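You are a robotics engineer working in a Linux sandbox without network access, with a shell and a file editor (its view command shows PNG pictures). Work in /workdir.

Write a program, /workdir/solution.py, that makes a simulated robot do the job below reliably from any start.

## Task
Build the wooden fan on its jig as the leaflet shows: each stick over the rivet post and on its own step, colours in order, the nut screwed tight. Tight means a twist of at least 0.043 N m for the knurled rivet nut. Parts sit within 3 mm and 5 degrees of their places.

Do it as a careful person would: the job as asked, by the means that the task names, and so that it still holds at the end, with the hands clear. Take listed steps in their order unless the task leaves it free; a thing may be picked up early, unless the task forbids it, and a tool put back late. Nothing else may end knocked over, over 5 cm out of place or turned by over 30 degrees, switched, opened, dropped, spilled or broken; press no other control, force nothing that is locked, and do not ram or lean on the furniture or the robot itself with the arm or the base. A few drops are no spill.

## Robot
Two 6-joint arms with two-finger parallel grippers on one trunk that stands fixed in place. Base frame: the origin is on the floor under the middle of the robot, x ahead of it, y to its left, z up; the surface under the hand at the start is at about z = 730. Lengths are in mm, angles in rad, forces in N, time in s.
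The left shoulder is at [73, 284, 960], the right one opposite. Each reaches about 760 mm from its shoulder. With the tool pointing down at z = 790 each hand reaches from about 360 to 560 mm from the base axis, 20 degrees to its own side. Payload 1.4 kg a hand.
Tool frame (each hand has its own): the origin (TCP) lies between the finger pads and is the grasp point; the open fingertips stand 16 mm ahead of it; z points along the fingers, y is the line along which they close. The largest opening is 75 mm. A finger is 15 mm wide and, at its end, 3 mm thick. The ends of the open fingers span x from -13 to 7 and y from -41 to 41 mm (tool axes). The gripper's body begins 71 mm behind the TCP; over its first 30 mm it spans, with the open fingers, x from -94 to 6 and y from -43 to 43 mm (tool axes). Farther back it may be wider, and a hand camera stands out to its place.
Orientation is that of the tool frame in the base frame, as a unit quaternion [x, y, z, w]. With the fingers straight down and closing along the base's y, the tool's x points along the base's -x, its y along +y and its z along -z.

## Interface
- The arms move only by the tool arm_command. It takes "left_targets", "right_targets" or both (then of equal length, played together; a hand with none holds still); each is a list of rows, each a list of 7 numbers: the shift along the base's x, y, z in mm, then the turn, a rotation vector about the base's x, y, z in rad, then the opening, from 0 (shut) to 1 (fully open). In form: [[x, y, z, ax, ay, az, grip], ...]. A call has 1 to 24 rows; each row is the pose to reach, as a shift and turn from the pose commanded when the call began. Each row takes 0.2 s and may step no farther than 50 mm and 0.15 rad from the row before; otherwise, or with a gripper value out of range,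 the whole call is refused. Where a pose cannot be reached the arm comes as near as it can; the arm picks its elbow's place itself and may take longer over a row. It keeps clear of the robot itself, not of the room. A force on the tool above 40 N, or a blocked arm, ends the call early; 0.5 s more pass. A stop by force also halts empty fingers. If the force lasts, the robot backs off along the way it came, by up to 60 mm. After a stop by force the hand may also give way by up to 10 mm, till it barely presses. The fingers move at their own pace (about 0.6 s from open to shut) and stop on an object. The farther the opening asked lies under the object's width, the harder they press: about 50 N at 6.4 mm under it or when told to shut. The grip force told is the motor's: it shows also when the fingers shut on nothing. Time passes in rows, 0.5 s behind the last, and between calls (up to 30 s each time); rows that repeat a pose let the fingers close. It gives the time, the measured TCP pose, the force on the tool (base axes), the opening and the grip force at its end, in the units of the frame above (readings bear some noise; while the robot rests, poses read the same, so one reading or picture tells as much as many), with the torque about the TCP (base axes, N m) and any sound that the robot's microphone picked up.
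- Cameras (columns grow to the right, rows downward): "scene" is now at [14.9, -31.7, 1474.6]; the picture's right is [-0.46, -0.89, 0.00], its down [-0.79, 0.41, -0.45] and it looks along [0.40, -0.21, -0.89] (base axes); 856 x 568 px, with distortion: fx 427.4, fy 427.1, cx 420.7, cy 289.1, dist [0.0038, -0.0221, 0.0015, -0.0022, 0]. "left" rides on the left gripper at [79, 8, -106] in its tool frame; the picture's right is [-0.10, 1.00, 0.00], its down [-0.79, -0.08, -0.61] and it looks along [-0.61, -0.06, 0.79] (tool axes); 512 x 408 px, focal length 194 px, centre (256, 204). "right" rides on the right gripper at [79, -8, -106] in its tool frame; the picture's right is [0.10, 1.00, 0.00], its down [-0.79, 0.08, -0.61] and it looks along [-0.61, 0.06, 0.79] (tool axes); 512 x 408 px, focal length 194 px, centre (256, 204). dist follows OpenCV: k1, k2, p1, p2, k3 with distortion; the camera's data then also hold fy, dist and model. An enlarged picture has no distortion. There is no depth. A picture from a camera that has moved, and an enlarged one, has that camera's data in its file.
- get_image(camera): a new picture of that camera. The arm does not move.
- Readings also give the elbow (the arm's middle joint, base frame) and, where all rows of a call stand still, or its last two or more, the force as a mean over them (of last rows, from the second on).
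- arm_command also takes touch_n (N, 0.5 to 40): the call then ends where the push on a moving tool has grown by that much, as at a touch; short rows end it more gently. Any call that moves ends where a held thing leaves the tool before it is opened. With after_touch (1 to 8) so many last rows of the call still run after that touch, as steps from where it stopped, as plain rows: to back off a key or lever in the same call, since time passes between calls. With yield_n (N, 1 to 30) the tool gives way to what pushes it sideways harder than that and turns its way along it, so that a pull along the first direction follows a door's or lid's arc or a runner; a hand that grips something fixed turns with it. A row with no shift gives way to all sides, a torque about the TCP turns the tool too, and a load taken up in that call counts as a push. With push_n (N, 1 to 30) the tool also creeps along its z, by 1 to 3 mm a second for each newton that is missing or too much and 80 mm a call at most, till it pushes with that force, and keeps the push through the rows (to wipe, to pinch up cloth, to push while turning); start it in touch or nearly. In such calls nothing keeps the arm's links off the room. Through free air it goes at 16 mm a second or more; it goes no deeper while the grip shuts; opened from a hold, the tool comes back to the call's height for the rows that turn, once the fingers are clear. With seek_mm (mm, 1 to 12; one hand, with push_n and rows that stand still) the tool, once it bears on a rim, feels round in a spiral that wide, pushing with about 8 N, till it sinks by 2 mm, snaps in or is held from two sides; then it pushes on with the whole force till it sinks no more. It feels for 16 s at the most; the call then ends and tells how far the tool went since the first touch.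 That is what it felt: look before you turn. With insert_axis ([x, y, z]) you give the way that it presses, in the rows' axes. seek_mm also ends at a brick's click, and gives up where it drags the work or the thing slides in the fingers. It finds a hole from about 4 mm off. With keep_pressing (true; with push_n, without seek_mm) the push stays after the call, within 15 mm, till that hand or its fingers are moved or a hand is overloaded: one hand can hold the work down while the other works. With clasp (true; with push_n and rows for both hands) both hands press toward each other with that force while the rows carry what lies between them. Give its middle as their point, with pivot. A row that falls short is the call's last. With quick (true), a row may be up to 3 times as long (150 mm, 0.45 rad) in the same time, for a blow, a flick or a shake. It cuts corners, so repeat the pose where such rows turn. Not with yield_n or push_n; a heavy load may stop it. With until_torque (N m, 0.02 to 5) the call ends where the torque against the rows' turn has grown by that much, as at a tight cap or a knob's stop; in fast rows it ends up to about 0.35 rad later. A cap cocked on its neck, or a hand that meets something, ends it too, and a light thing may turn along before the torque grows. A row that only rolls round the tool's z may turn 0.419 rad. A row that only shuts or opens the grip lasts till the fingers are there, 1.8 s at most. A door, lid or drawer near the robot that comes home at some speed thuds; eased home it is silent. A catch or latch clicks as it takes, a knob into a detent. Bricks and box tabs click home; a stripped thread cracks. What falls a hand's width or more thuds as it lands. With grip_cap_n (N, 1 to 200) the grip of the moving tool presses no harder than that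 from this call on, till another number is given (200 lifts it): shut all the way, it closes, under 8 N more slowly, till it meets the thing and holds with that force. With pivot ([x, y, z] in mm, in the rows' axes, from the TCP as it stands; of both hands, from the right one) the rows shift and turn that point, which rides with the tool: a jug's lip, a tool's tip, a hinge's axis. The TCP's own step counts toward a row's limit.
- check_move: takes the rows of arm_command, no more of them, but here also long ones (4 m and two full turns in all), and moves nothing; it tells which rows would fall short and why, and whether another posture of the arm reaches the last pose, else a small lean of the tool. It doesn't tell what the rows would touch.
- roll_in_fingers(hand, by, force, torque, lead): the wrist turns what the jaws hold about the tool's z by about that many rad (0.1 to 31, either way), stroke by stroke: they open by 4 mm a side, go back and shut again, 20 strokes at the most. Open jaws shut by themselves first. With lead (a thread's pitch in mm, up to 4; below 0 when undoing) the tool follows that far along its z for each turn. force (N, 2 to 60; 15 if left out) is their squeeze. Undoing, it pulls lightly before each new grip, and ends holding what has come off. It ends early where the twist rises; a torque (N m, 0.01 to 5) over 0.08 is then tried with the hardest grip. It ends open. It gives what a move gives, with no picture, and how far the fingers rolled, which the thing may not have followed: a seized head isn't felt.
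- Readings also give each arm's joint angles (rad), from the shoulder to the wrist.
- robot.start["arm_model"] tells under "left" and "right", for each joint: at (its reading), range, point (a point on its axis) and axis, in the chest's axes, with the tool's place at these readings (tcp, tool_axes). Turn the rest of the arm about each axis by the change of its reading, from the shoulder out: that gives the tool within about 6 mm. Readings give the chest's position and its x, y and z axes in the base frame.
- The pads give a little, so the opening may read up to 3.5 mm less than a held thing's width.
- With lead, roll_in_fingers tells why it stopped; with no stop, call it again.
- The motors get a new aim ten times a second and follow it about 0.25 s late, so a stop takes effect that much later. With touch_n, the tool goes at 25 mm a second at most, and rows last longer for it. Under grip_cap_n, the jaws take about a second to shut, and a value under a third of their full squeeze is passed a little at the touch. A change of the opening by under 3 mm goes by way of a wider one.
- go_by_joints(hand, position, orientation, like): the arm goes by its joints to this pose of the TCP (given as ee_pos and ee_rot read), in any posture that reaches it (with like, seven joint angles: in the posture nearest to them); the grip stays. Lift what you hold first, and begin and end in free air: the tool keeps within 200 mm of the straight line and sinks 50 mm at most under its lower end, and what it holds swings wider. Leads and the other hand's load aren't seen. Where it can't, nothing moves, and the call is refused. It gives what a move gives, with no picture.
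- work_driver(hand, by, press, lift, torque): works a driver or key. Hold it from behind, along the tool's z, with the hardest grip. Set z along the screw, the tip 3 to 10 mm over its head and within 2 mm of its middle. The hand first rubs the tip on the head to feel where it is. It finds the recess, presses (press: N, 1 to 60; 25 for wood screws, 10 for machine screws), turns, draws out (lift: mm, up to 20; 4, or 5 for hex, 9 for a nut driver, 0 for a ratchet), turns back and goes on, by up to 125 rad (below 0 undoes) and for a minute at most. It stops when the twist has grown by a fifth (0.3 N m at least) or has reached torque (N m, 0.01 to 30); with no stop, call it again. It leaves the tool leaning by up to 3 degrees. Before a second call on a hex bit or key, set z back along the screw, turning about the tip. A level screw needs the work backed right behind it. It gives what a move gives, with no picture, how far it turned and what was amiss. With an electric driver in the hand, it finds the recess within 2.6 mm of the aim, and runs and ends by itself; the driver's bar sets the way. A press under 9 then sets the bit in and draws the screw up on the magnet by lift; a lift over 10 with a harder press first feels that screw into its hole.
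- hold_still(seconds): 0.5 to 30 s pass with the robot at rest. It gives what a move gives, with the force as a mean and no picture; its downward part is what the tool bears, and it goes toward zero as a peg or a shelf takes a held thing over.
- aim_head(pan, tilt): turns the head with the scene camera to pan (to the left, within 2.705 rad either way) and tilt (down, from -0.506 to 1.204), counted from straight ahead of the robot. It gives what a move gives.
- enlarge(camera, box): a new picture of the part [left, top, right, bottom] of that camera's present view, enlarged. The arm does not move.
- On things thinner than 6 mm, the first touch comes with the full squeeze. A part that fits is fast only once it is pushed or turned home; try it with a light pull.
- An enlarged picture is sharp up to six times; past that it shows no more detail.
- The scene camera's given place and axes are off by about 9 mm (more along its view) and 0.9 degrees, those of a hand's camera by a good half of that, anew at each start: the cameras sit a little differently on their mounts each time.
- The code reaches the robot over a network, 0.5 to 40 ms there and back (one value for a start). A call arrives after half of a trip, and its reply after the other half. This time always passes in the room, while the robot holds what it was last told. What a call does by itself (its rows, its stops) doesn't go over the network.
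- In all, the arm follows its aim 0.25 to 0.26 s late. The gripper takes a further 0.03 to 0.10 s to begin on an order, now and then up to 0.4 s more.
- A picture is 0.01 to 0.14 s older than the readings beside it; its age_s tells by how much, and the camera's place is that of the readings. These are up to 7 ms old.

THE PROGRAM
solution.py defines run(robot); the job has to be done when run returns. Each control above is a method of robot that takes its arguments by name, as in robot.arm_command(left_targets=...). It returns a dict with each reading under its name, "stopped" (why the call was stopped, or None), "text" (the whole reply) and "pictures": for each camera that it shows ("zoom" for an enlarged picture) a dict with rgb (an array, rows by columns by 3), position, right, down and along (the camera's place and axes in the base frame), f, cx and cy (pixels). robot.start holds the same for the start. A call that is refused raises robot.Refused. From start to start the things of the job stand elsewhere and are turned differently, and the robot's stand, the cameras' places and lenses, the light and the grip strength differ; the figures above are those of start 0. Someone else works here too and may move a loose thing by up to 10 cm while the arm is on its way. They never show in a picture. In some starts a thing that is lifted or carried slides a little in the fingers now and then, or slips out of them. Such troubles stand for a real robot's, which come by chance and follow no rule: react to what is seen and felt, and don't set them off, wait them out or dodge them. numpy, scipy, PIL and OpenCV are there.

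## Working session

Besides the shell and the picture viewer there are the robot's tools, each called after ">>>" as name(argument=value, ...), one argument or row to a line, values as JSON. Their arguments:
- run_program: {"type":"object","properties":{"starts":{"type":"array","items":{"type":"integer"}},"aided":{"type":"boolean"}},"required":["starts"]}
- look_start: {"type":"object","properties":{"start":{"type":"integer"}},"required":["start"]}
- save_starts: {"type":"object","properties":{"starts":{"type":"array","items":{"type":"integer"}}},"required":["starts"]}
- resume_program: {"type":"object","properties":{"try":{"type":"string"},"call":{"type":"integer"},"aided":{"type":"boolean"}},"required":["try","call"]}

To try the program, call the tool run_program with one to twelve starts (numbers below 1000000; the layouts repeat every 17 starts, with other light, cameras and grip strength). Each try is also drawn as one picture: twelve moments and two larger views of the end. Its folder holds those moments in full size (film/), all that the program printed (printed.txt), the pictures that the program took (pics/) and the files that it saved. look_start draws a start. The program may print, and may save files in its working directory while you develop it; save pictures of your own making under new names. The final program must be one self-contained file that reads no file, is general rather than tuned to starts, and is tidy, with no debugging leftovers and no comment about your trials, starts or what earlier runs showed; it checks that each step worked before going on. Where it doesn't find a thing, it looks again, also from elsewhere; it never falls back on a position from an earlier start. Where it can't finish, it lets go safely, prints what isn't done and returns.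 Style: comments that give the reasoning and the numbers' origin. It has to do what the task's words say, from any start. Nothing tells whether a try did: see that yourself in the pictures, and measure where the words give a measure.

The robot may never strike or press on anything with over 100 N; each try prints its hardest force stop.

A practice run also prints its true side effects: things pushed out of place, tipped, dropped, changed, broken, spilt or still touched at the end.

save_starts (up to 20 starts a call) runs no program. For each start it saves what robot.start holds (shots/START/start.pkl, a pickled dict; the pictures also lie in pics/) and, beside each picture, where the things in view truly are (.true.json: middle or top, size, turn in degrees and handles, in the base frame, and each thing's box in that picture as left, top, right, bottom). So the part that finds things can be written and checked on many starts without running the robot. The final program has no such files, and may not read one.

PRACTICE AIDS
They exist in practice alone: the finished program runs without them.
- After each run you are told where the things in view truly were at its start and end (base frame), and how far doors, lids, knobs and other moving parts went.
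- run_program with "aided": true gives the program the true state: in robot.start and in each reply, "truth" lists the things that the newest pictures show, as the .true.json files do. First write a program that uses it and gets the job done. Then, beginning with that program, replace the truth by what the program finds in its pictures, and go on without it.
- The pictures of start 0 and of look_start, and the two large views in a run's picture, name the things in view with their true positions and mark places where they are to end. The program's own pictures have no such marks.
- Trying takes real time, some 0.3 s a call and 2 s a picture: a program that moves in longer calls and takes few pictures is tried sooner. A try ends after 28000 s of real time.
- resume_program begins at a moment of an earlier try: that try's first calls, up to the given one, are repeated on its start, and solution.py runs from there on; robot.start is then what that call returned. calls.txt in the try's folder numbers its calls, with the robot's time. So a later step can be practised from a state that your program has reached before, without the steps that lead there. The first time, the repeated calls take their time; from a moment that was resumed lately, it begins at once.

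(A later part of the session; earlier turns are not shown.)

```bash
cd /workdir && ls -la . src dev my | head -120 && wc -l src/*
```

```text
.:
total 104
drwxr-xr-x 10 agent agent  4096 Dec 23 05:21 .
drwxr-xr-x 22 root  root   4096 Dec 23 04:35 ..
drwxr-xr-x  2 agent agent  4096 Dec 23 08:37 __pycache__
drwxr-xr-x  2 agent agent  4096 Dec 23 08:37 dev
drwxr-xr-x  3 agent agent  4096 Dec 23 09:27 my
drwxr-xr-x  2 agent agent  4096 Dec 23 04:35 pics
drwxr-xr-x 44 agent agent  4096 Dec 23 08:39 runs
drwxr-xr-x 19 agent agent  4096 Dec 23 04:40 shots
-rw-r--r--  1 agent agent 56414 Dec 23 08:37 solution.py
drwxr-xr-x  2 agent agent  4096 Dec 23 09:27 src
drwxr-xr-x  3 agent agent  4096 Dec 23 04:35 start0

dev:
total 148
drwxr-xr-x  2 agent agent 4096 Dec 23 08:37 .
drwxr-xr-x 10 agent agent 4096 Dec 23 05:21 ..
-rw-r--r--  1 agent agent 4274 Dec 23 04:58 base0.py
-rwxr-xr-x  1 agent agent  190 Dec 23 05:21 build.sh
-rw-r--r--  1 agent agent 2580 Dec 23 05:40 cal.py
-rw-r--r--  1 agent agent 1716 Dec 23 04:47 e1.py
-rw-r--r--  1 agent agent 1130 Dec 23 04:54 e2.py
-rw-r--r--  1 agent agent 1157 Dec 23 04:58 e3.py
-rw-r--r--  1 agent agent  534 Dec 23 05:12 e4.py
-rw-r--r--  1 agent agent  301 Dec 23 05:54 ed.py
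-rw-r--r--  1 agent agent 2372 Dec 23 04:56 f1.py
-rw-r--r--  1 agent agent  824 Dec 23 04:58 f2.py
-rw-r--r--  1 agent agent 3009 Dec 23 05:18 fing.py
-rw-r--r--  1 agent agent 1308 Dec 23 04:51 g1.py
-rw-r--r--  1 agent agent 1520 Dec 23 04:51 g2.py
-rw-r--r--  1 agent agent 2066 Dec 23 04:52 g3.py
-rw-r--r--  1 agent agent  760 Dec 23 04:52 g4.py
-rw-r--r--  1 agent agent 2847 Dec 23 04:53 g5.py
-rw-r--r--  1 agent agent 2139 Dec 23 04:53 g6.py
-rw-r--r--  1 agent agent 2050 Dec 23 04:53 g7.py
-rw-r--r--  1 agent agent 3766 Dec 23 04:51 geo.py
-rw-r--r--  1 agent agent  992 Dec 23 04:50 mont.py
-rw-r--r--  1 agent agent 1435 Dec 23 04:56 plot.py
-rw-r--r--  1 agent agent 2260 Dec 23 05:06 reach.py
-rw-r--r--  1 agent agent  266 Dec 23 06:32 seed.py
-rw-r--r--  1 agent agent 2154 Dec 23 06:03 v.py
-rw-r--r--  1 agent agent 5379 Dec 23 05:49 wrap.py
-rw-r--r--  1 agent agent 2187 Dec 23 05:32 x0.py
-rw-r--r--  1 agent agent 3439 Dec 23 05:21 x1.py
-rw-r--r--  1 agent agent 1984 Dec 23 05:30 x2.py
-rw-r--r--  1 agent agent  576 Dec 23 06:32 x3.py
-rw-r--r--  1 agent agent  927 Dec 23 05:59 x4.py
-rw-r--r--  1 agent agent 1199 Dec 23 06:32 x5.py
-rw-r--r--  1 agent agent 1459 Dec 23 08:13 x6.py
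-rw-r--r--  1 agent agent  682 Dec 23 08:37 x7.py

my:
total 511180
drwxr-xr-x  3 agent agent     4096 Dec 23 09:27 .
drwxr-xr-x 10 agent agent     4096 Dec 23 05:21 ..
-rw-r--r--  1 agent agent      932 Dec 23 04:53 Tp.pkl
-rw-r--r--  1 agent agent      762 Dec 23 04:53 Tr.pkl
-rw-r--r--  1 agent agent     1242 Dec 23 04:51 Ts.pkl
-rw-r--r--  1 agent agent      922 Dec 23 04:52 Ts2.pkl
-rw-r--r--  1 agent agent  2945390 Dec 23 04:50 a.png
-rw-r--r--  1 agent agent  2710104 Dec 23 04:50 b.png
-rw-r--r--  1 agent agent     1081 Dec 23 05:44 c2.py
-rw-r--r--  1 agent agent    45017 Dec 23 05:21 layouts.pkl
-rw-r--r--  1 agent agent  2348056 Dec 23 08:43 m.png
-rw-r--r--  1 agent agent  2850803 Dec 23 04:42 m0.png
-rw-r--r--  1 agent agent  3085752 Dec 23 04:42 m1.png
-rw-r--r--  1 agent agent  2727102 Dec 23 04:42 m2.png
-rw-r--r--  1 agent agent  3037266 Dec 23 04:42 m3.png
-rw-r--r--  1 agent agent      809 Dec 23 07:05 n1.py
-rw-r--r--  1 agent agent      960 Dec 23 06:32 p1.py
-rw-r--r--  1 agent agent      705 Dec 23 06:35 q.py
-rw-r--r--  1 agent agent   532278 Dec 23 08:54 rows.pkl
-rw-r--r--  1 agent agent     1485 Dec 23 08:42 s1.py
-rw-r--r--  1 agent agent     1434 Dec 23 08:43 s2.py
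-rw-r--r--  1 agent agent     2676 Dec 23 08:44 s3.py
drwxr-xr-x  2 agent agent     4096 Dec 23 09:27 src_ctx3
-rw-r--r--  1 agent agent 62882361 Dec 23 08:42 survey0.pkl
-rw-r--r--  1 agent agent 62882300 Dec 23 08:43 survey10.pkl
-rw-r--r--  1 agent agent 62882291 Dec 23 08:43 survey13.pkl
-rw-r--r--  1 agent agent 62882299 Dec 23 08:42 survey2.pkl
-rw-r--r--  1 agent agent 62882294 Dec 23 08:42 survey3.pkl
-rw-r--r--  1 agent agent 62882298 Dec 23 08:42 survey6.pkl
-rw-r--r--  1 agent agent 62882297 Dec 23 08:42 survey7.pkl
-rw-r--r--  1 agent agent 62882292 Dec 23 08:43 survey9.pkl

src:
total 104
drwxr-xr-x  2 agent agent  4096 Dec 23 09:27 .
drwxr-xr-x 10 agent agent  4096 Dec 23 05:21 ..
-rw-r--r--  1 agent agent  1829 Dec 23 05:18 00_head.py
-rw-r--r--  1 agent agent  5401 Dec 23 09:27 10_shapes.py
-rw-r--r--  1 agent agent  8369 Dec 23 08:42 20_vision.py
-rw-r--r--  1 agent agent 11207 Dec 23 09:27 30_arm.py
-rw-r--r--  1 agent agent  2581 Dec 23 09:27 35_kinds.py
-rw-r--r--  1 agent agent  4103 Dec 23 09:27 40_world.py
-rw-r--r--  1 agent agent  5857 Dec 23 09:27 45_search.py
-rw-r--r--  1 agent agent  5325 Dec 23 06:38 50_plan.py
-rw-r--r--  1 agent agent  8720 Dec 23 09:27 55_eyes.py
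-rw-r--r--  1 agent agent  9787 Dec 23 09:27 60_hands.py
-rw-r--r--  1 agent agent  7828 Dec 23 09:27 70_job.py
   68 src/00_head.py
  130 src/10_shapes.py
  159 src/20_vision.py
  199 src/30_arm.py
   48 src/35_kinds.py
   93 src/40_world.py
   98 src/45_search.py
   92 src/50_plan.py
  154 src/55_eyes.py
  200 src/60_hands.py
  163 src/70_job.py
 1404 total
```

```bash
cd /workdir && cat src/00_head.py src/10_shapes.py src/20_vision.py
```

```text
"""Builds the wooden fan on its jig: post, washer, twelve sticks, washer, nut."""
import cv2
import numpy as np
from scipy.spatial.transform import Rotation

# ------------------------------------------------------------------------------------------
# Poses: 4 x 4 matrices, in mm and rad. A "step" is a shift followed by a rotation vector.
# ------------------------------------------------------------------------------------------

X, Y, Z = np.eye(3)
DEGREE = np.pi / 180


def turn(vector):
    return cv2.Rodrigues(np.asarray(vector, float))[0]


def pose(place=(0, 0, 0), rotation=np.eye(3)):
    matrix = np.eye(4)
    matrix[:3, :3], matrix[:3, 3] = rotation, place
    return matrix


def level(place=(0, 0, 0), yaw=0.0):
    return pose(place, turn(yaw * Z))


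def raised(start, height):
    return pose(height * Z) @ start


def inverse(matrix):
    return pose(-matrix[:3, 3] @ matrix[:3, :3], matrix[:3, :3].T)


def apply(matrix, points):
    return np.asarray(points, float) @ matrix[:3, :3].T + matrix[:3, 3]


def yaw_of(matrix):
    return np.arctan2(matrix[1, 0], matrix[0, 0])


def stepped(start, step):
    return pose(start[:3, 3] + step[:3], turn(step[3:]) @ start[:3, :3])


def step_between(start, end):
    rotation = Rotation.from_matrix(end[:3, :3] @ start[:3, :3].T)
    return np.r_[end[:3, 3] - start[:3, 3], rotation.as_rotvec()]


def length(vectors):
    return np.linalg.norm(vectors, axis=-1)


def unit(vectors):
    return vectors / np.maximum(length(vectors), 1e-9)[..., None]


def doubt(across, upward, tilt, yaw):
    """Covariance of a step, from standard deviations in mm and degrees."""
    return np.diag(np.r_[across, across, upward, np.array([tilt, tilt, yaw]) * DEGREE] ** 2)


class Trouble(Exception):
    """A step did not work out; the text says what was seen or felt."""


# ------------------------------------------------------------------------------------------
# Shapes. The sizes were measured in enlarged pictures of the hand cameras.
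# ------------------------------------------------------------------------------------------

def ring(radius, z, x=0.0, y=0.0, corners=24):
    angles = np.arange(corners) * 2 * np.pi / corners
    return np.c_[x + radius * np.cos(angles), y + radius * np.sin(angles), np.full(corners, z)]


def rectangle(x0, x1, half_width, z):
    return np.array([[x0, -half_width, z], [x1, -half_width, z],
                     [x1, half_width, z], [x0, half_width, z]], float)


def slab(top, thickness):
    return np.vstack([top, top - thickness * Z])


def spun(profile, x=0.0, y=0.0, corners=24):
    """The corners of a round body, from (radius, z) pairs."""
    return np.vstack([ring(radius, z, x, y, corners) for radius, z in profile])


def along(outline, spacing):
    """Evenly spaced rows of (point, direction) along a closed outline."""
    sides = np.roll(outline, -1, axis=0) - outline
    lengths = length(sides)
    ends = np.cumsum(lengths)
    count = max(4, int(ends[-1] / spacing))
    at = (np.arange(count) + 0.5) * ends[-1] / count
    side = np.searchsorted(ends, at)
    share = 1 - (ends[side] - at) / lengths[side]
    return np.c_[outline[side] + share[:, None] * sides[side], unit(sides[side])]


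def contour(corners, eye):
    """The corners of a convex body that form its outline as seen from the eye."""
    rays = corners - eye
    ahead = unit(rays.mean(axis=0))
    across = np.linalg.svd(ahead[None])[2][1:]
    flat = rays @ across.T / (rays @ ahead)[:, None]
    return corners[cv2.convexHull(flat.astype(np.float32), returnPoints=False)[:, 0]]


class Shape:
    """What a thing looks like: sharp edges, and convex bodies whose outline depends on the view.

    bulk lists the convex bodies that hide what lies behind the thing.
    """

    def __init__(self, lines=(), bodies=(), bulk=(), spacing=1.0):
        self.lines, self.bodies, self.spacing = list(lines), list(bodies), spacing
        self.bulk = list(bulk) or self.bodies

    def edges(self, eye):
        outlines = [along(contour(body, eye), self.spacing) for body in self.bodies]
        return np.vstack(self.lines + outlines)


# The jig: origin in the middle of the socket, on the plate's top; x along the fan's middle.
TABLE = 730.0
PLATE = TABLE + 12
STEP_ANGLES = (5.5 - np.arange(12)) * 12.5 * DEGREE
STEP_HEIGHTS = np.r_[3.9, 7.5 + 2.2 * np.arange(11)]
PLATE_TOP = rectangle(-27.15, 182.7, 165, 0)
PLATE_MIDDLE = PLATE_TOP.mean(axis=0)
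SOCKET_DEPTH = 8.0
STICK_LEVEL = 750.0  # the top of a stick on its rack


RACK = slab(rectangle(-20, 181, 70, -10), 10)  # the piece of a rack's board under and beside a stick


def jig_shape():
    lines = [along(PLATE_TOP, 5), along(rectangle(-8.23, 8.23, 8.23, 0), 1.5)]
    for angle, height in zip(STEP_ANGLES, STEP_HEIGHTS):
        lines.append(along(apply(level(yaw=angle), rectangle(129, 146.8, 9.57, height)), 4.6))
    return Shape(lines, bulk=[slab(PLATE_TOP, PLATE - TABLE)])


# A stick: origin in the middle of its hole, on its top face; x toward the tip.
STICK_SIDE = np.array([(-9, 2.9), (-5.9, 7), (0, 8), (8.5, 6.95), (35, 5.55), (155, 11.1),
                       (164.7, 8.4), (169.6, 2.9)])
DIAMOND_PITCH = 12.6
DIAMONDS = 76.1 + DIAMOND_PITCH * np.arange(7)
HOLE = 3.25


def stick_shape(thickness):
    side = np.c_[STICK_SIDE, np.zeros(len(STICK_SIDE))]
    outline = np.vstack([side * [1, -1, 1], side[::-1]])
    lines = [along(outline, 2), along(ring(HOLE, 0), 0.8)]
    for x, half_width in zip(DIAMONDS, np.linspace(2.9, 5.9, 7)):
        lines.append(along(np.array([[x - 4.7, 0, 0], [x, -half_width, 0],
                                     [x + 4.7, 0, 0], [x, half_width, 0]]), 2.5))
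    return Shape(lines, bulk=[slab(outline, thickness)])


# The post: origin under its square foot. Washer and nut: origin in the middle of the top face.
POST_HEIGHT, WASHER_HEIGHT, NUT_HEIGHT = 52.4, 3.8, 14.0
FOOT = slab(rectangle(-7.7, 7.7, 7.7, SOCKET_DEPTH), SOCKET_DEPTH)
SHAFT = spun([(2.78, SOCKET_DEPTH), (2.78, POST_HEIGHT - 2.6), (1.65, POST_HEIGHT)])
POST = Shape(bodies=[FOOT, SHAFT], spacing=0.8)
WASHER = Shape([along(ring(3.4, 0), 0.8)], [spun([(8.12, -0.4), (8.12, -3.0)])], spacing=0.8)
NUT = Shape([along(ring(9.0, 0), 0.5)], [spun([(9.0, 0), (9.0, -NUT_HEIGHT)])], spacing=1.2)

# The gripper, in tool axes. A finger's flat end lies 16 mm ahead of the TCP; from there its
# back slopes away and it grows thicker.
TIP, TIP_BACK, TIP_FRONT = 16.0, -5.8, 6.3
PALM = np.array([[x, y, z] for x in (-94, 7) for y in (-62, 62) for z in (-62, -100)], float)


def fingers(width, z, inner, outer):
    """Both fingers from their ends back to z, where they span inner to outer beyond the opening."""
    return [np.array([[x, side * (width / 2 + y), at]
                      for at, faces in ((TIP, (0, 2.8)), (z, (inner, outer)))
                      for x in (TIP_FRONT, TIP_BACK - 0.9 * (TIP - at)) for y in faces])
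            for side in (-1, 1)]


def gripper_bulk(width):
    return fingers(width, -14, 0.6, 8.3) + fingers(width, -62, 3, 27) + [PALM]


def end_of(bodies, z, eye):
    """The outline of bodies beyond this z, as seen from the eye."""
    edges = Shape(bodies=bodies, spacing=0.6).edges(eye)
    return Shape([edges[edges[:, 2] > z]])


# ------------------------------------------------------------------------------------------
# Seeing: a shape's edges are drawn into a picture and moved until they lie on real edges.
# ------------------------------------------------------------------------------------------

class Picture:
    def __init__(self, data):
        self.rgb = data["rgb"].astype(np.float32)
        self.focal = data["f"]
        self.centre = np.array([data["cx"], data["cy"]]) - 0.5  # given from the pixel's corner
        # The root evens out the grain between dark and bright parts.
        self.tone = cv2.GaussianBlur(np.sqrt(self.rgb), (0, 0), 0.8)


def sample(image, pixels):
    flat = pixels.reshape(len(pixels), -1, 2).astype(np.float32)
    values = cv2.remap(image, flat, None, cv2.INTER_LINEAR, borderMode=cv2.BORDER_REPLICATE)
    return values.reshape(pixels.shape[:-1] + image.shape[2:])


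class View:
    """A picture, the camera's pose, and the parts of it that no known body hides."""

    def __init__(self, picture, camera, bodies=(), margin=1.5):
        self.picture, self.camera, self.eye = picture, camera, camera[:3, 3]
        self.free = np.zeros(picture.rgb.shape[:2], np.uint8)
        self.free[3:-3, 3:-3] = 1
        for body in bodies:
            outline = cv2.convexHull(np.clip(self.project(body), -9000, 9000).astype(np.int32))
            rim = 2 * margin * self.scale(body).min() + 2
            cv2.fillConvexPoly(self.free, outline, 0)
            cv2.polylines(self.free, [outline], True, 0, int(min(rim, 100)))

    def scale(self, points):
        """Pixels for a millimetre at these points."""
        return self.picture.focal / np.maximum((points - self.eye) @ self.camera[:3, 2], 10)

    def project(self, points):
        across = (points - self.eye) @ self.camera[:3, :2]
        return across * self.scale(points)[..., None] + self.picture.centre

    def cell(self, pixels):
        """The row and column of each pixel; what lies outside falls on the hidden border."""
        rows, columns = self.free.shape
        return (np.clip(pixels[..., 1] + 0.5, 0, rows - 1).astype(int),
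                np.clip(pixels[..., 0] + 0.5, 0, columns - 1).astype(int))

    def sees(self, points):
        return self.free[self.cell(self.project(points))] > 0

    def colour(self, points):
        return sample(self.picture.rgb, self.project(points))

    def on_plane(self, pixels, z):
        """Where the rays through these pixels meet a level plane."""
        across = (np.asarray(pixels) - self.picture.centre) / self.picture.focal
        rays = across @ self.camera[:3, :2].T + self.camera[:3, 2]
        return self.eye + rays * ((z - self.eye[2]) / np.minimum(rays[..., 2:], -1e-3))

    def draw(self, shape, place):
        """A shape's edge points, their pixels, and the edges' normals in the picture."""
        edges = shape.edges(apply(inverse(place), self.eye))
        points = apply(place, edges[:, :3])
        pixels = self.project(points)
        ahead = unit(self.project(points + 0.1 * edges[:, 3:] @ place[:3, :3].T) - pixels)
        return points, pixels, ahead[:, ::-1] * [1, -1]


def match_edges(view, shape, place, reach):
    """Looks across each drawn edge, up to reach mm, for the strongest near change of colour.

    Gives for each visible edge point: how far off the change lies (mm), whether it is a clear
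    one, the size of a pixel there (mm), and how a step of the shape moves the edge toward it.
    """
    points, pixels, normals = view.draw(shape, place)
    seen = view.free[view.cell(pixels)] > 0
    if not seen.any():
        return np.zeros((0, 9))
    points, pixels, normals = points[seen], pixels[seen], normals[seen]
    scale = view.scale(points)
    stride = np.maximum(reach * scale, 3.0) / 10
    offsets = stride[:, None] * np.arange(-11, 12)
    across = pixels[:, None] + offsets[..., None] * normals[:, None]
    half = np.maximum(stride, 1.0)[:, None, None] * normals[:, None]
    sideways = half[..., ::-1] * [1, -1]
    change = length(sum(sample(view.picture.tone, across + k * sideways + half)
                        - sample(view.picture.tone, across + k * sideways - half)
                        for k in (-1, 0, 1))) / 3
    before, middle, after = change[:, :-2], change[:, 1:-1], change[:, 2:]
    peaks = np.minimum(middle, 2.5) * (middle >= before) * (middle >= after)
    peaks *= view.free[view.cell(across[:, 1:-1])]
    best = np.argmax(peaks * np.exp(-0.5 * (np.arange(-10, 11) / 8) ** 2), axis=1)
    row = np.arange(len(best))
    before, middle, after = before[row, best], middle[row, best], after[row, best]
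    fine = np.clip(0.5 * (before - after) / np.minimum(before - 2 * middle + after, -1e-6), -1, 1)
    off = (best - 10 + fine) * stride / scale
    slant = ((pixels - view.picture.centre) * normals).sum(axis=1) / view.picture.focal
    push = np.c_[normals, -slant] @ view.camera[:3, :3].T
    return np.c_[off, peaks[row, best] > 0.3, 1 / scale, push, np.cross(points - place[:3, 3], push)]


class Fit:
    """The step that lays a shape on its edges, weighed against the doubt in its pose.

    quality is the share of its visible edge points that then lie on a real edge, and
    doubt is what doubt remains.
    """

    def __init__(self, views, shape, place, prior, reach, step=np.zeros(6)):
        stiffness = np.linalg.inv(prior)
        for span in [*np.geomspace(reach, 0.5, 5), 0.5]:
            rows = np.vstack([match_edges(view, shape, stepped(place, step), span) for view in views])
            off, clear, pixel, moves = rows[:, 0], rows[:, 1], rows[:, 2], rows[:, 3:]
            noise = np.maximum(0.15 + 0.4 * pixel, span / 4)
            # Neighbouring points share their errors, so all together count as 60 at most.
            trust = clear * min(1.0, 60 / max(len(rows), 1)) / noise ** 2
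            for _ in range(4):
                weighed = moves.T * (trust / (1 + (off / noise) ** 2))
                certainty = weighed @ moves + stiffness
                change = np.linalg.solve(certainty, weighed @ off - stiffness @ step)
                step, off = step + change, off - moves @ change
        self.step, self.pose, self.doubt = step, stepped(place, step), np.linalg.inv(certainty)
        self.count = len(rows)
        self.quality = np.sum(clear * (np.abs(off) < 0.2 + 0.7 * pixel)) / max(len(rows), 20)


def scan(view, shape, place, radius, yaws, keep):
    """Slides and turns a shape over its plane; gives the steps to where it lies best on edges."""
    grid = max(0.7, radius / 18)
    line = np.arange(-radius, radius + grid / 2, grid)
    shifts = np.array([[x, y, 0] for x in line for y in line], np.float32)
    blur = max(1.0, 0.5 * grid * view.scale(place[:3, 3]))
    soft = cv2.GaussianBlur(view.picture.tone, (0, 0), blur)
    down, right = (blur * slope for slope in np.gradient(soft, axis=(0, 1)))
    tensor = np.dstack([(a * b).sum(axis=2) * view.free
                        for a, b in ((right, right), (right, down), (down, down))])
    steps, scores = [], []
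    for yaw in yaws:
        points, _, normals = view.draw(shape, stepped(place, np.r_[0, 0, 0, 0, 0, yaw]))
        some = slice(None, None, len(points) // 150 + 1)
        (u, v), points = normals[some].T, points[some]
        found = tensor[view.cell(view.project(points + shifts[:, None]))]
        crosswise = np.abs((found * np.c_[u * u, 2 * u * v, v * v]).sum(axis=2))
        lengthwise = np.abs(found[..., 0] + found[..., 2] - crosswise)
        # Change along an edge speaks against it; the cap keeps one glaring edge from winning.
        scores.append(np.clip(np.sqrt(crosswise) - np.sqrt(lengthwise), -0.2, 0.6).mean(axis=1))
        steps.append(np.c_[shifts, np.zeros((len(shifts), 2)), np.full(len(shifts), yaw)])
    steps, scores, best = np.vstack(steps), np.concatenate(scores), []
    for _ in range(keep):
        best.append(steps[np.argmax(scores)])
        scores[length(steps[:, :2] - best[-1][:2]) < 3 * grid] = -1
    return best, grid


def best_fit(views, shape, place, prior, radius, yaws=(0.0,), keep=3):
    """The best of the fits that start from the likeliest places within radius."""
    steps, grid = scan(views[0], shape, place, radius, yaws, keep)
    fits = [Fit(views, shape, place, prior, max(1.5, 2 * grid), step) for step in steps]
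    return max(fits, key=lambda fit: fit.quality)
```

```bash
cd /workdir && cat src/30_arm.py src/35_kinds.py src/40_world.py
```

```text
# ------------------------------------------------------------------------------------------
# An arm. Its links are those of robot.start["arm_model"].
# ------------------------------------------------------------------------------------------

SHOULDER_OUT, UPPER_ARM, FOREARM, WRIST_LINK = 20.0, 264.0, 252.2, 74.0
DOWN = pose(rotation=np.diag([-1.0, 1.0, -1.0]))
WRIST = np.array([-44.0, 0.0, -166.35])  # where the last two axes cross, in tool axes
# Swing, shoulder, elbow (0 is straight), wrist pitch, wrist roll, spin: offset and axis of each.
CHAIN = [(0 * Z, Z), (SHOULDER_OUT * X, Y), (UPPER_ARM * Z, Y), (FOREARM * Z, Y),
         (-WRIST_LINK * Z, X), (0 * Z, Z)]
LOWEST = np.array([-2.5, -1.5, 0.12, -4.4, -1.5, -2.04])
HIGHEST = np.array([2.5, 2.0, 2.8, -1.38, 1.5, 2.04])
FRICTION = np.array([5.5, 16.0, 9.5, 7.5, 8.5, 8.0]) * 1e-3  # how far a moving joint trails
OPENING = 75.0


def hand(place, yaw=0.0, pitch=0.0, roll=0.0):
    """A tool pose, fingers down. Yaw is where the camera faces; pitch leans the fingers that way."""
    return pose(place, turn(yaw * Z) @ turn(-pitch * Y) @ turn(roll * X)) @ DOWN


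class Arm:
    """Moves by true poses: the joints' offsets and what they leave over are learnt from pictures."""

    def __init__(self, robot, side):
        self.robot, self.side = robot, side
        self.sign = 1 if side == "left" else -1
        self.base = np.array([60.0, 300.0 * self.sign, 960.0])
        self.offsets, self.leftover = np.zeros(6), np.zeros(6)
        self.landings = np.zeros((0, 3, 6))  # of each: the joints, their ways, their added trail
        self.opening, self.held, self.other, self.calibrated = OPENING, None, None, False
        self.rest = hand(self.base + [200, 0, 30])
        self.read(robot.start)
        self.sent, self.seen_at = self.forward(self.joints), self.joints
        data = robot.start["pictures"][side]
        axes = Rotation.from_matrix(np.array([data["right"], data["down"], data["along"]]).T)
        self.mount = inverse(self.sent) @ pose(data["position"], axes.as_matrix())
        self.lens = Picture(data)

    def links(self, joints):
        frames = [pose(self.base)]
        for (offset, axis), angle in zip(CHAIN, joints):
            frames.append(frames[-1] @ pose(offset, turn(angle * axis)))
        return frames[1:]

    def forward(self, joints):
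        return self.links(joints)[-1] @ DOWN @ pose(-WRIST)

    def solve(self, tools):
        """The joint angles for a tool pose, or for many; the elbow comes out straight if too far."""
        x, y, z = np.moveaxis(tools[..., :3, :3] @ WRIST + tools[..., :3, 3] - self.base, -1, 0)
        swing = np.arctan2(y, x)
        east, north, upward = np.moveaxis((tools @ DOWN)[..., :3, :3], (-2, -1), (0, 1))
        outward = np.cos(swing) * east + np.sin(swing) * north
        sideways = np.cos(swing) * north - np.sin(swing) * east
        tilt = np.arctan2(outward[2], upward[2])
        out = np.hypot(x, y) - SHOULDER_OUT + WRIST_LINK * np.sin(tilt)
        up = z + WRIST_LINK * np.cos(tilt)
        cosine = (out ** 2 + up ** 2 - UPPER_ARM ** 2 - FOREARM ** 2) / (2 * UPPER_ARM * FOREARM)
        elbow = np.arccos(np.clip(cosine, -1, 1))
        shoulder = np.arctan2(out, up) - np.arctan2(FOREARM * np.sin(elbow),
                                                    UPPER_ARM + FOREARM * np.cos(elbow))
        return np.stack([swing, shoulder, elbow, tilt - shoulder - elbow,
                         -np.arcsin(np.clip(sideways[2], -1, 1)),
                         np.arctan2(sideways[0], sideways[1])], axis=-1)

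    def joints_for(self, tool):
        """What the joints read when the tool truly has this pose."""
        return self.solve(stepped(tool @ pose(WRIST), -self.leftover) @ pose(-WRIST)) - self.offsets

    @property
    def place(self):
        """The true pose of the tool."""
        wrist = self.forward(self.joints + self.offsets) @ pose(WRIST)
        return stepped(wrist, self.leftover) @ pose(-WRIST)

    def leverage(self, point):
        """The step that a point riding on the tool takes for a change of offsets and leftover."""
        frames = self.links(self.joints + self.offsets)
        hinges = [(frame[:3, :3] @ axis, frame[:3, 3]) for frame, (_, axis) in zip(frames, CHAIN)]
        hinges += [(axis, frames[-1][:3, 3]) for axis in (X, Y, Z)]
        turns = np.array([np.r_[np.cross(axis, point - at), axis] for axis, at in hinges]).T
        return np.c_[turns[:, :6], np.eye(6, 3), turns[:, 6:]]

    def read(self, reply):
        rotation = Rotation.from_quat(reply[self.side + "_ee_rot"]).as_matrix()
        self.joints = self.solve(pose(reply[self.side + "_ee_pos"], rotation))
        self.width, self.twist = reply[self.side + "_grip_width"], reply[self.side + "_torque"][2]

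    def play(self, path, **options):
        """Runs through a list of joint angles, with more rows between those that lie far apart."""
        poses, last = [], self.solve(self.sent)
        for joints in np.clip(path, LOWEST, HIGHEST):
            gap = step_between(self.forward(last), self.forward(joints))
            rows = int(max(length(gap[:3]) / 40, length(gap[3:]) / 0.125)) + 1
            poses += [self.forward(last + (joints - last) * k / rows) for k in range(1, rows + 1)]
            last = joints
        for first in range(0, len(poses), 24):
            part = poses[first:first + 24]
            rows = [[*step_between(self.sent, row).tolist(), self.opening / OPENING] for row in part]
            reply = self.robot.arm_command(**{self.side + "_targets": rows}, **options)
            self.read(reply)
            self.sent = part[-1]
            if reply["stopped"] or "out of reach" in reply["text"]:
                self.sent = self.forward(self.joints)
                raise Trouble(f"the {self.side} arm fell short: {reply['stopped'] or 'out of reach'}")

    def lead(self, joints, ways):
        """How far the command has to lead joints that move these ways, as met in like postures."""
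        postures, went, added = self.landings.transpose(1, 0, 2)
        weights = np.exp(-(length(postures - joints)[:, None] / 0.5) ** 2) * np.where(went == ways, 1, 0.1)
        return ways * FRICTION + np.sum(weights * added, axis=0) / (weights.sum(axis=0) + 0.5)

    def line(self, start, end, stride):
        step = step_between(start, end)
        rows = int(length(step[:3]) / stride) + 1
        return np.array([self.joints_for(stepped(start, step * k / rows)) for k in range(rows + 1)])

    def move(self, tool, stride=15.0):
        """Goes straight to a pose near by, to within a few millimetres."""
        path = self.line(self.place, tool, stride)
        sure = np.clip(np.abs(path[-1] - path[0]) / FRICTION, 0, 1)
        self.play(path[1:] + sure * self.lead(path[-1], np.sign(path[-1] - path[0])))

    def travel(self, tool, height):
        """Goes up to a height, across, and down to a pose."""
        start = self.place
        over = [raised(end, max(0.0, height - end[2, 3])) for end in (start, tool)]
        first, last = map(self.joints_for, over)
        gap = step_between(*over)
        rows = int(max(length(gap[:3]) / 35, np.abs(last - first).max() / 0.11,
                       length(gap[3:]) / 0.11)) + 1
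        path = list(self.line(start, over[0], 20)[1:])
        for share in np.arange(1, rows + 1) / rows:
            between = self.forward(first + share * (last - first))
            between[2, 3] = (1 - share) * self.forward(first)[2, 3] + share * self.forward(last)[2, 3]
            path.append(self.solve(between))
        path += list(self.line(over[1], tool, 20)[1:])
        self.play(path + [path[-1] + self.lead(path[-1], np.sign(last - first))])

    def settle(self, tool, rise=20.0):
        """Comes down on a pose to within a millimetre.

        Friction and play leave a joint anywhere within a band. So each joint is first drawn
        back, and then all move steadily one way, led by just what they trail.
        """
        path = self.line(raised(tool, rise), tool, 2.5)
        if np.any(path < LOWEST) or np.any(path > HIGHEST):
            raise Trouble(f"the {self.side} arm does not reach there")
        self.ways = np.where(path[-1] < path[0], -1, 1)
        self.ways[[0, 4, 5]] = 1  # these hardly turn on the way down
        lead, back = self.lead(path[-1], self.ways), path[0] - 3.2 * self.ways * FRICTION
        lift = self.line(self.place, raised(self.place, max(0.0, rise + tool[2, 3] - self.place[2, 3])), 15)
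        self.play([*lift[1:], back, back, *(path + lead), path[-1] + lead])
        added = np.clip(path[-1] + lead - self.joints - self.ways * FRICTION, -0.015, 0.015)
        self.landings = np.vstack([self.landings, [[self.joints, self.ways, added]]])

    def sink(self, tool, stride=2.5):
        """Goes on down from where settle has left the joints."""
        path = self.line(self.place, tool, stride)
        self.play(np.vstack([path[1:], path[-1]]) + self.lead(path[-1], self.ways))

    def swing(self, axis, grip, start, end):
        """Turns the hand about an upright axis, each joint led by its friction; then stands still."""
        yaws = np.linspace(start, end, int(abs(end - start) / 0.11) + 2)
        path = np.array([self.joints_for(axis @ level(yaw=yaw) @ grip) for yaw in yaws])
        path += FRICTION * np.clip(np.gradient(path, axis=0) / 0.002, -1, 1)
        self.play([*path[1:], path[-1], path[-1]])

    def set_fingers(self, opening, squeeze=200):
        self.opening = float(opening)
        self.play([self.solve(self.sent)] * 2, grip_cap_n=squeeze)

    def photograph(self, points, margin=6.0):
        """An enlarged picture that holds these points with a margin in mm, as far as it can."""
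        whole = View(self.lens, self.place @ self.mount)
        pixels, rim = whole.project(points), margin * whole.scale(points)[:, None]
        size = np.array(whole.free.shape[::-1])
        low = np.clip((pixels - rim).min(axis=0), 0, size)
        high = np.clip((pixels + rim).max(axis=0), 0, size)
        half = size / 2 * max(((high - low) / size).max(), 1 / 6)  # sharp up to six times
        middle = np.clip((low + high) / 2, half, size - half)
        box = [int(round(edge)) for edge in (*(middle - half), *(middle + half))]
        return Picture(self.robot.enlarge(camera=self.side, box=box)["pictures"]["zoom"])

    def panorama(self):
        """The camera's view down to the palm, pieced together from four times enlarged tiles."""
        whole = self.robot.get_image(camera=self.side)["pictures"][self.side]["rgb"]
        high, wide = whole.shape[0] // 4, whole.shape[1] // 4
        tiles, rows = [], [[], [], []]
        for row, column in np.ndindex(3, 4):
            left, top = column * wide, row * high
            box = [left, top, left + wide, top + high]
            tiles.append(self.robot.enlarge(camera=self.side, box=box)["pictures"]["zoom"])
            # Each picture sets its own exposure.
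            gain = whole[top:top + high, left:left + wide].mean() / tiles[-1]["rgb"].mean()
            rows[row].append(gain * tiles[-1]["rgb"])
        return Picture({**tiles[0], "rgb": np.vstack([np.hstack(row) for row in rows])})


# ------------------------------------------------------------------------------------------
# The kinds of parts, and how each is held.
# ------------------------------------------------------------------------------------------

class Kind:
    """A kind of part; lengths are in its own axes.

    bottom: the z of its underside. at, middle: the x and z where the pads bear. width: how wide
    it is there. ends: how low the fingertips go. folds: in how many turns about z it fits its place.
    """

    def __init__(self, shape, bottom, width=0.0, at=0.0, middle=0.0, ends=0.0, folds=1):
        self.shape, self.bottom, self.width, self.folds = shape, bottom, width, folds
        self.at, self.middle, self.ends = at, middle, ends
        self.corners = np.vstack(shape.bulk)
        if folds == 1:
            # Leaning the hand buys reach. Turned round, it sees the hole only between its fingers.
            ways = [(yaw / 25, yaw, pitch, roll) for yaw in (0, 180) for pitch in range(-8, 25, 8)
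                    for roll in range(-15, 16, 5)]
        else:
            ways = [(0, yaw, pitch, 0) for yaw in range(0, 360, 15) for pitch in range(-16, 25, 8)]
        extra, _, pitches, self.rolls = np.array(ways).T
        self.costs = extra + (pitches / 11) ** 2 + (self.rolls / 7) ** 2
        self.grips = np.array([self.grip(*angles) for angles in np.array(ways)[:, 1:] * DEGREE])

    def grip(self, yaw, pitch, roll):
        """The tool's pose in the part's axes."""
        end_width, slope = TIP_FRONT - TIP_BACK, np.tan(max(pitch, 1e-3))
        # A leaning finger meets the part only near the front corner of its end.
        depth = self.middle - self.ends
        behind = (min(depth / slope, end_width) - depth * slope) / 2
        corner = [-behind, 0, self.ends + end_width * np.sin(max(-pitch, 0))]
        return (level(self.at * X, yaw) @ pose(self.middle * Z, turn(roll * X)) @ pose(-self.middle * Z)
                @ hand(corner, 0, pitch) @ pose([-TIP_FRONT, 0, -TIP]))


def stick_kind(thickness):
    # Held at its narrow waist, the fingers stay clear of the rack's rail and near the hole.
    return Kind(stick_shape(thickness), -thickness, 11.0, 35.0, -thickness / 2, -thickness - 2.5)


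JIG_KIND = Kind(jig_shape(), TABLE - PLATE)
STICK_KIND, GUARD_KIND = stick_kind(2.2), stick_kind(3.6)
POST_KIND = Kind(POST, 0.0, 5.8, 0.0, POST_HEIGHT - 10, POST_HEIGHT - 17, folds=4)
WASHER_KIND = Kind(WASHER, -WASHER_HEIGHT, 16.0, 0.0, -1.9, -WASHER_HEIGHT - 1, folds=24)
NUT_KIND = Kind(NUT, -NUT_HEIGHT, 18.0, 0.0, -5.0, 4 - NUT_HEIGHT, folds=24)

# ------------------------------------------------------------------------------------------
# What is known of the arms' errors and of the things' poses: one Kalman filter over them all.
# ------------------------------------------------------------------------------------------

OFFSET_DOUBT = np.diag((np.array([1.0, 1.0, 1.5, 3.0, 3.0, 4.0]) * DEGREE) ** 2)
LEFTOVER_DOUBT = doubt(2.0, 2.0, 0.6, 0.6)  # sag, which changes with the posture
PLAY_DOUBT = doubt(0.4, 0.4, 0.15, 0.15)  # play, which changes with any move
GOOD = 0.6  # the share of edge points on real edges that counts as seeing a thing


class Thing:
    """pose is in the axes of what carries the thing (an arm or the jig), else in the base frame."""

    def __init__(self, name, kind):
        self.name, self.kind, self.shape = name, kind, kind.shape
        self.pose, self.carrier = None, None

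    @property
    def place(self):
        return self.carrier.place @ self.pose if self.carrier else self.pose

    @property
    def bulk(self):
        return [apply(self.place, body) for body in self.shape.bulk]


class World:
    def __init__(self, arms):
        self.arms, self.things = arms, []
        self.doubt = np.diag(np.r_[np.diag(OFFSET_DOUBT), np.diag(LEFTOVER_DOUBT)].tolist() * len(arms))

    def slot(self, owner):
        """Where an arm's offsets and leftover, or a thing's pose, stand in the state."""
        if owner in self.arms:
            return 12 * self.arms.index(owner) + np.arange(12)
        return 12 * len(self.arms) + 6 * self.things.index(owner) + np.arange(6)

    def put(self, thing, place, spread):
        """Sets a thing's pose anew, forgetting what was known of it."""
        if thing not in self.things:
            self.things.append(thing)
            self.doubt = np.pad(self.doubt, (0, 6))
        thing.pose, thing.carrier, slot = place, None, self.slot(thing)
        self.doubt[slot], self.doubt[:, slot] = 0, 0
        self.doubt[np.ix_(slot, slot)] = spread

    def forget(self, thing):
        slot = self.slot(thing)
        self.doubt = np.delete(np.delete(self.doubt, slot, axis=0), slot, axis=1)
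        self.things.remove(thing)

    def loosen(self, thing, spread):
        self.doubt[np.ix_(self.slot(thing), self.slot(thing))] += spread

    def fade(self, arm):
        """The leftover holds for one posture: the farther the arm has gone, the less of it stays."""
        moved = length(arm.joints - arm.seen_at)
        keep, slot = np.exp(-moved), self.slot(arm)[6:]
        self.doubt[slot] *= keep
        self.doubt[:, slot] *= keep
        self.doubt[np.ix_(slot, slot)] += (1 - keep ** 2) * LEFTOVER_DOUBT + (moved > 0.002) * PLAY_DOUBT
        arm.leftover, arm.seen_at = keep * arm.leftover, arm.joints

    def effect(self, arm, thing):
        """How errors of the state displace a thing as this arm's camera sees it."""
        effect = np.zeros((6, len(self.doubt)))
        effect[:, self.slot(thing)] = np.eye(6)
        effect[:, self.slot(arm)] = -arm.leverage(thing.pose[:3, 3])
        return effect

    def expect(self, arm, thing):
        self.fade(arm)
        effect = self.effect(arm, thing)
        return effect @ self.doubt @ effect.T

    def learn(self, arm, thing, fit):
        prior = self.expect(arm, thing)
        gain = self.doubt @ self.effect(arm, thing).T @ np.linalg.inv(prior)
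        seen = inverse(arm.place) @ fit.pose
        change = gain @ fit.step
        self.doubt -= gain @ (prior - fit.doubt) @ gain.T
        self.doubt = (self.doubt + self.doubt.T) / 2
        for each in self.arms:
            each.offsets = each.offsets + change[self.slot(each)[:6]]
            each.leftover = each.leftover + change[self.slot(each)[6:]]
        for each in self.things:
            if not each.carrier:
                each.pose = stepped(each.pose, change[self.slot(each)])
        # The update is linear; the leftover takes up the rest, so that the hand lies
        # toward the thing exactly as it was seen.
        arm.leftover += step_between(arm.place @ pose(WRIST), thing.pose @ inverse(seen) @ pose(WRIST))
```

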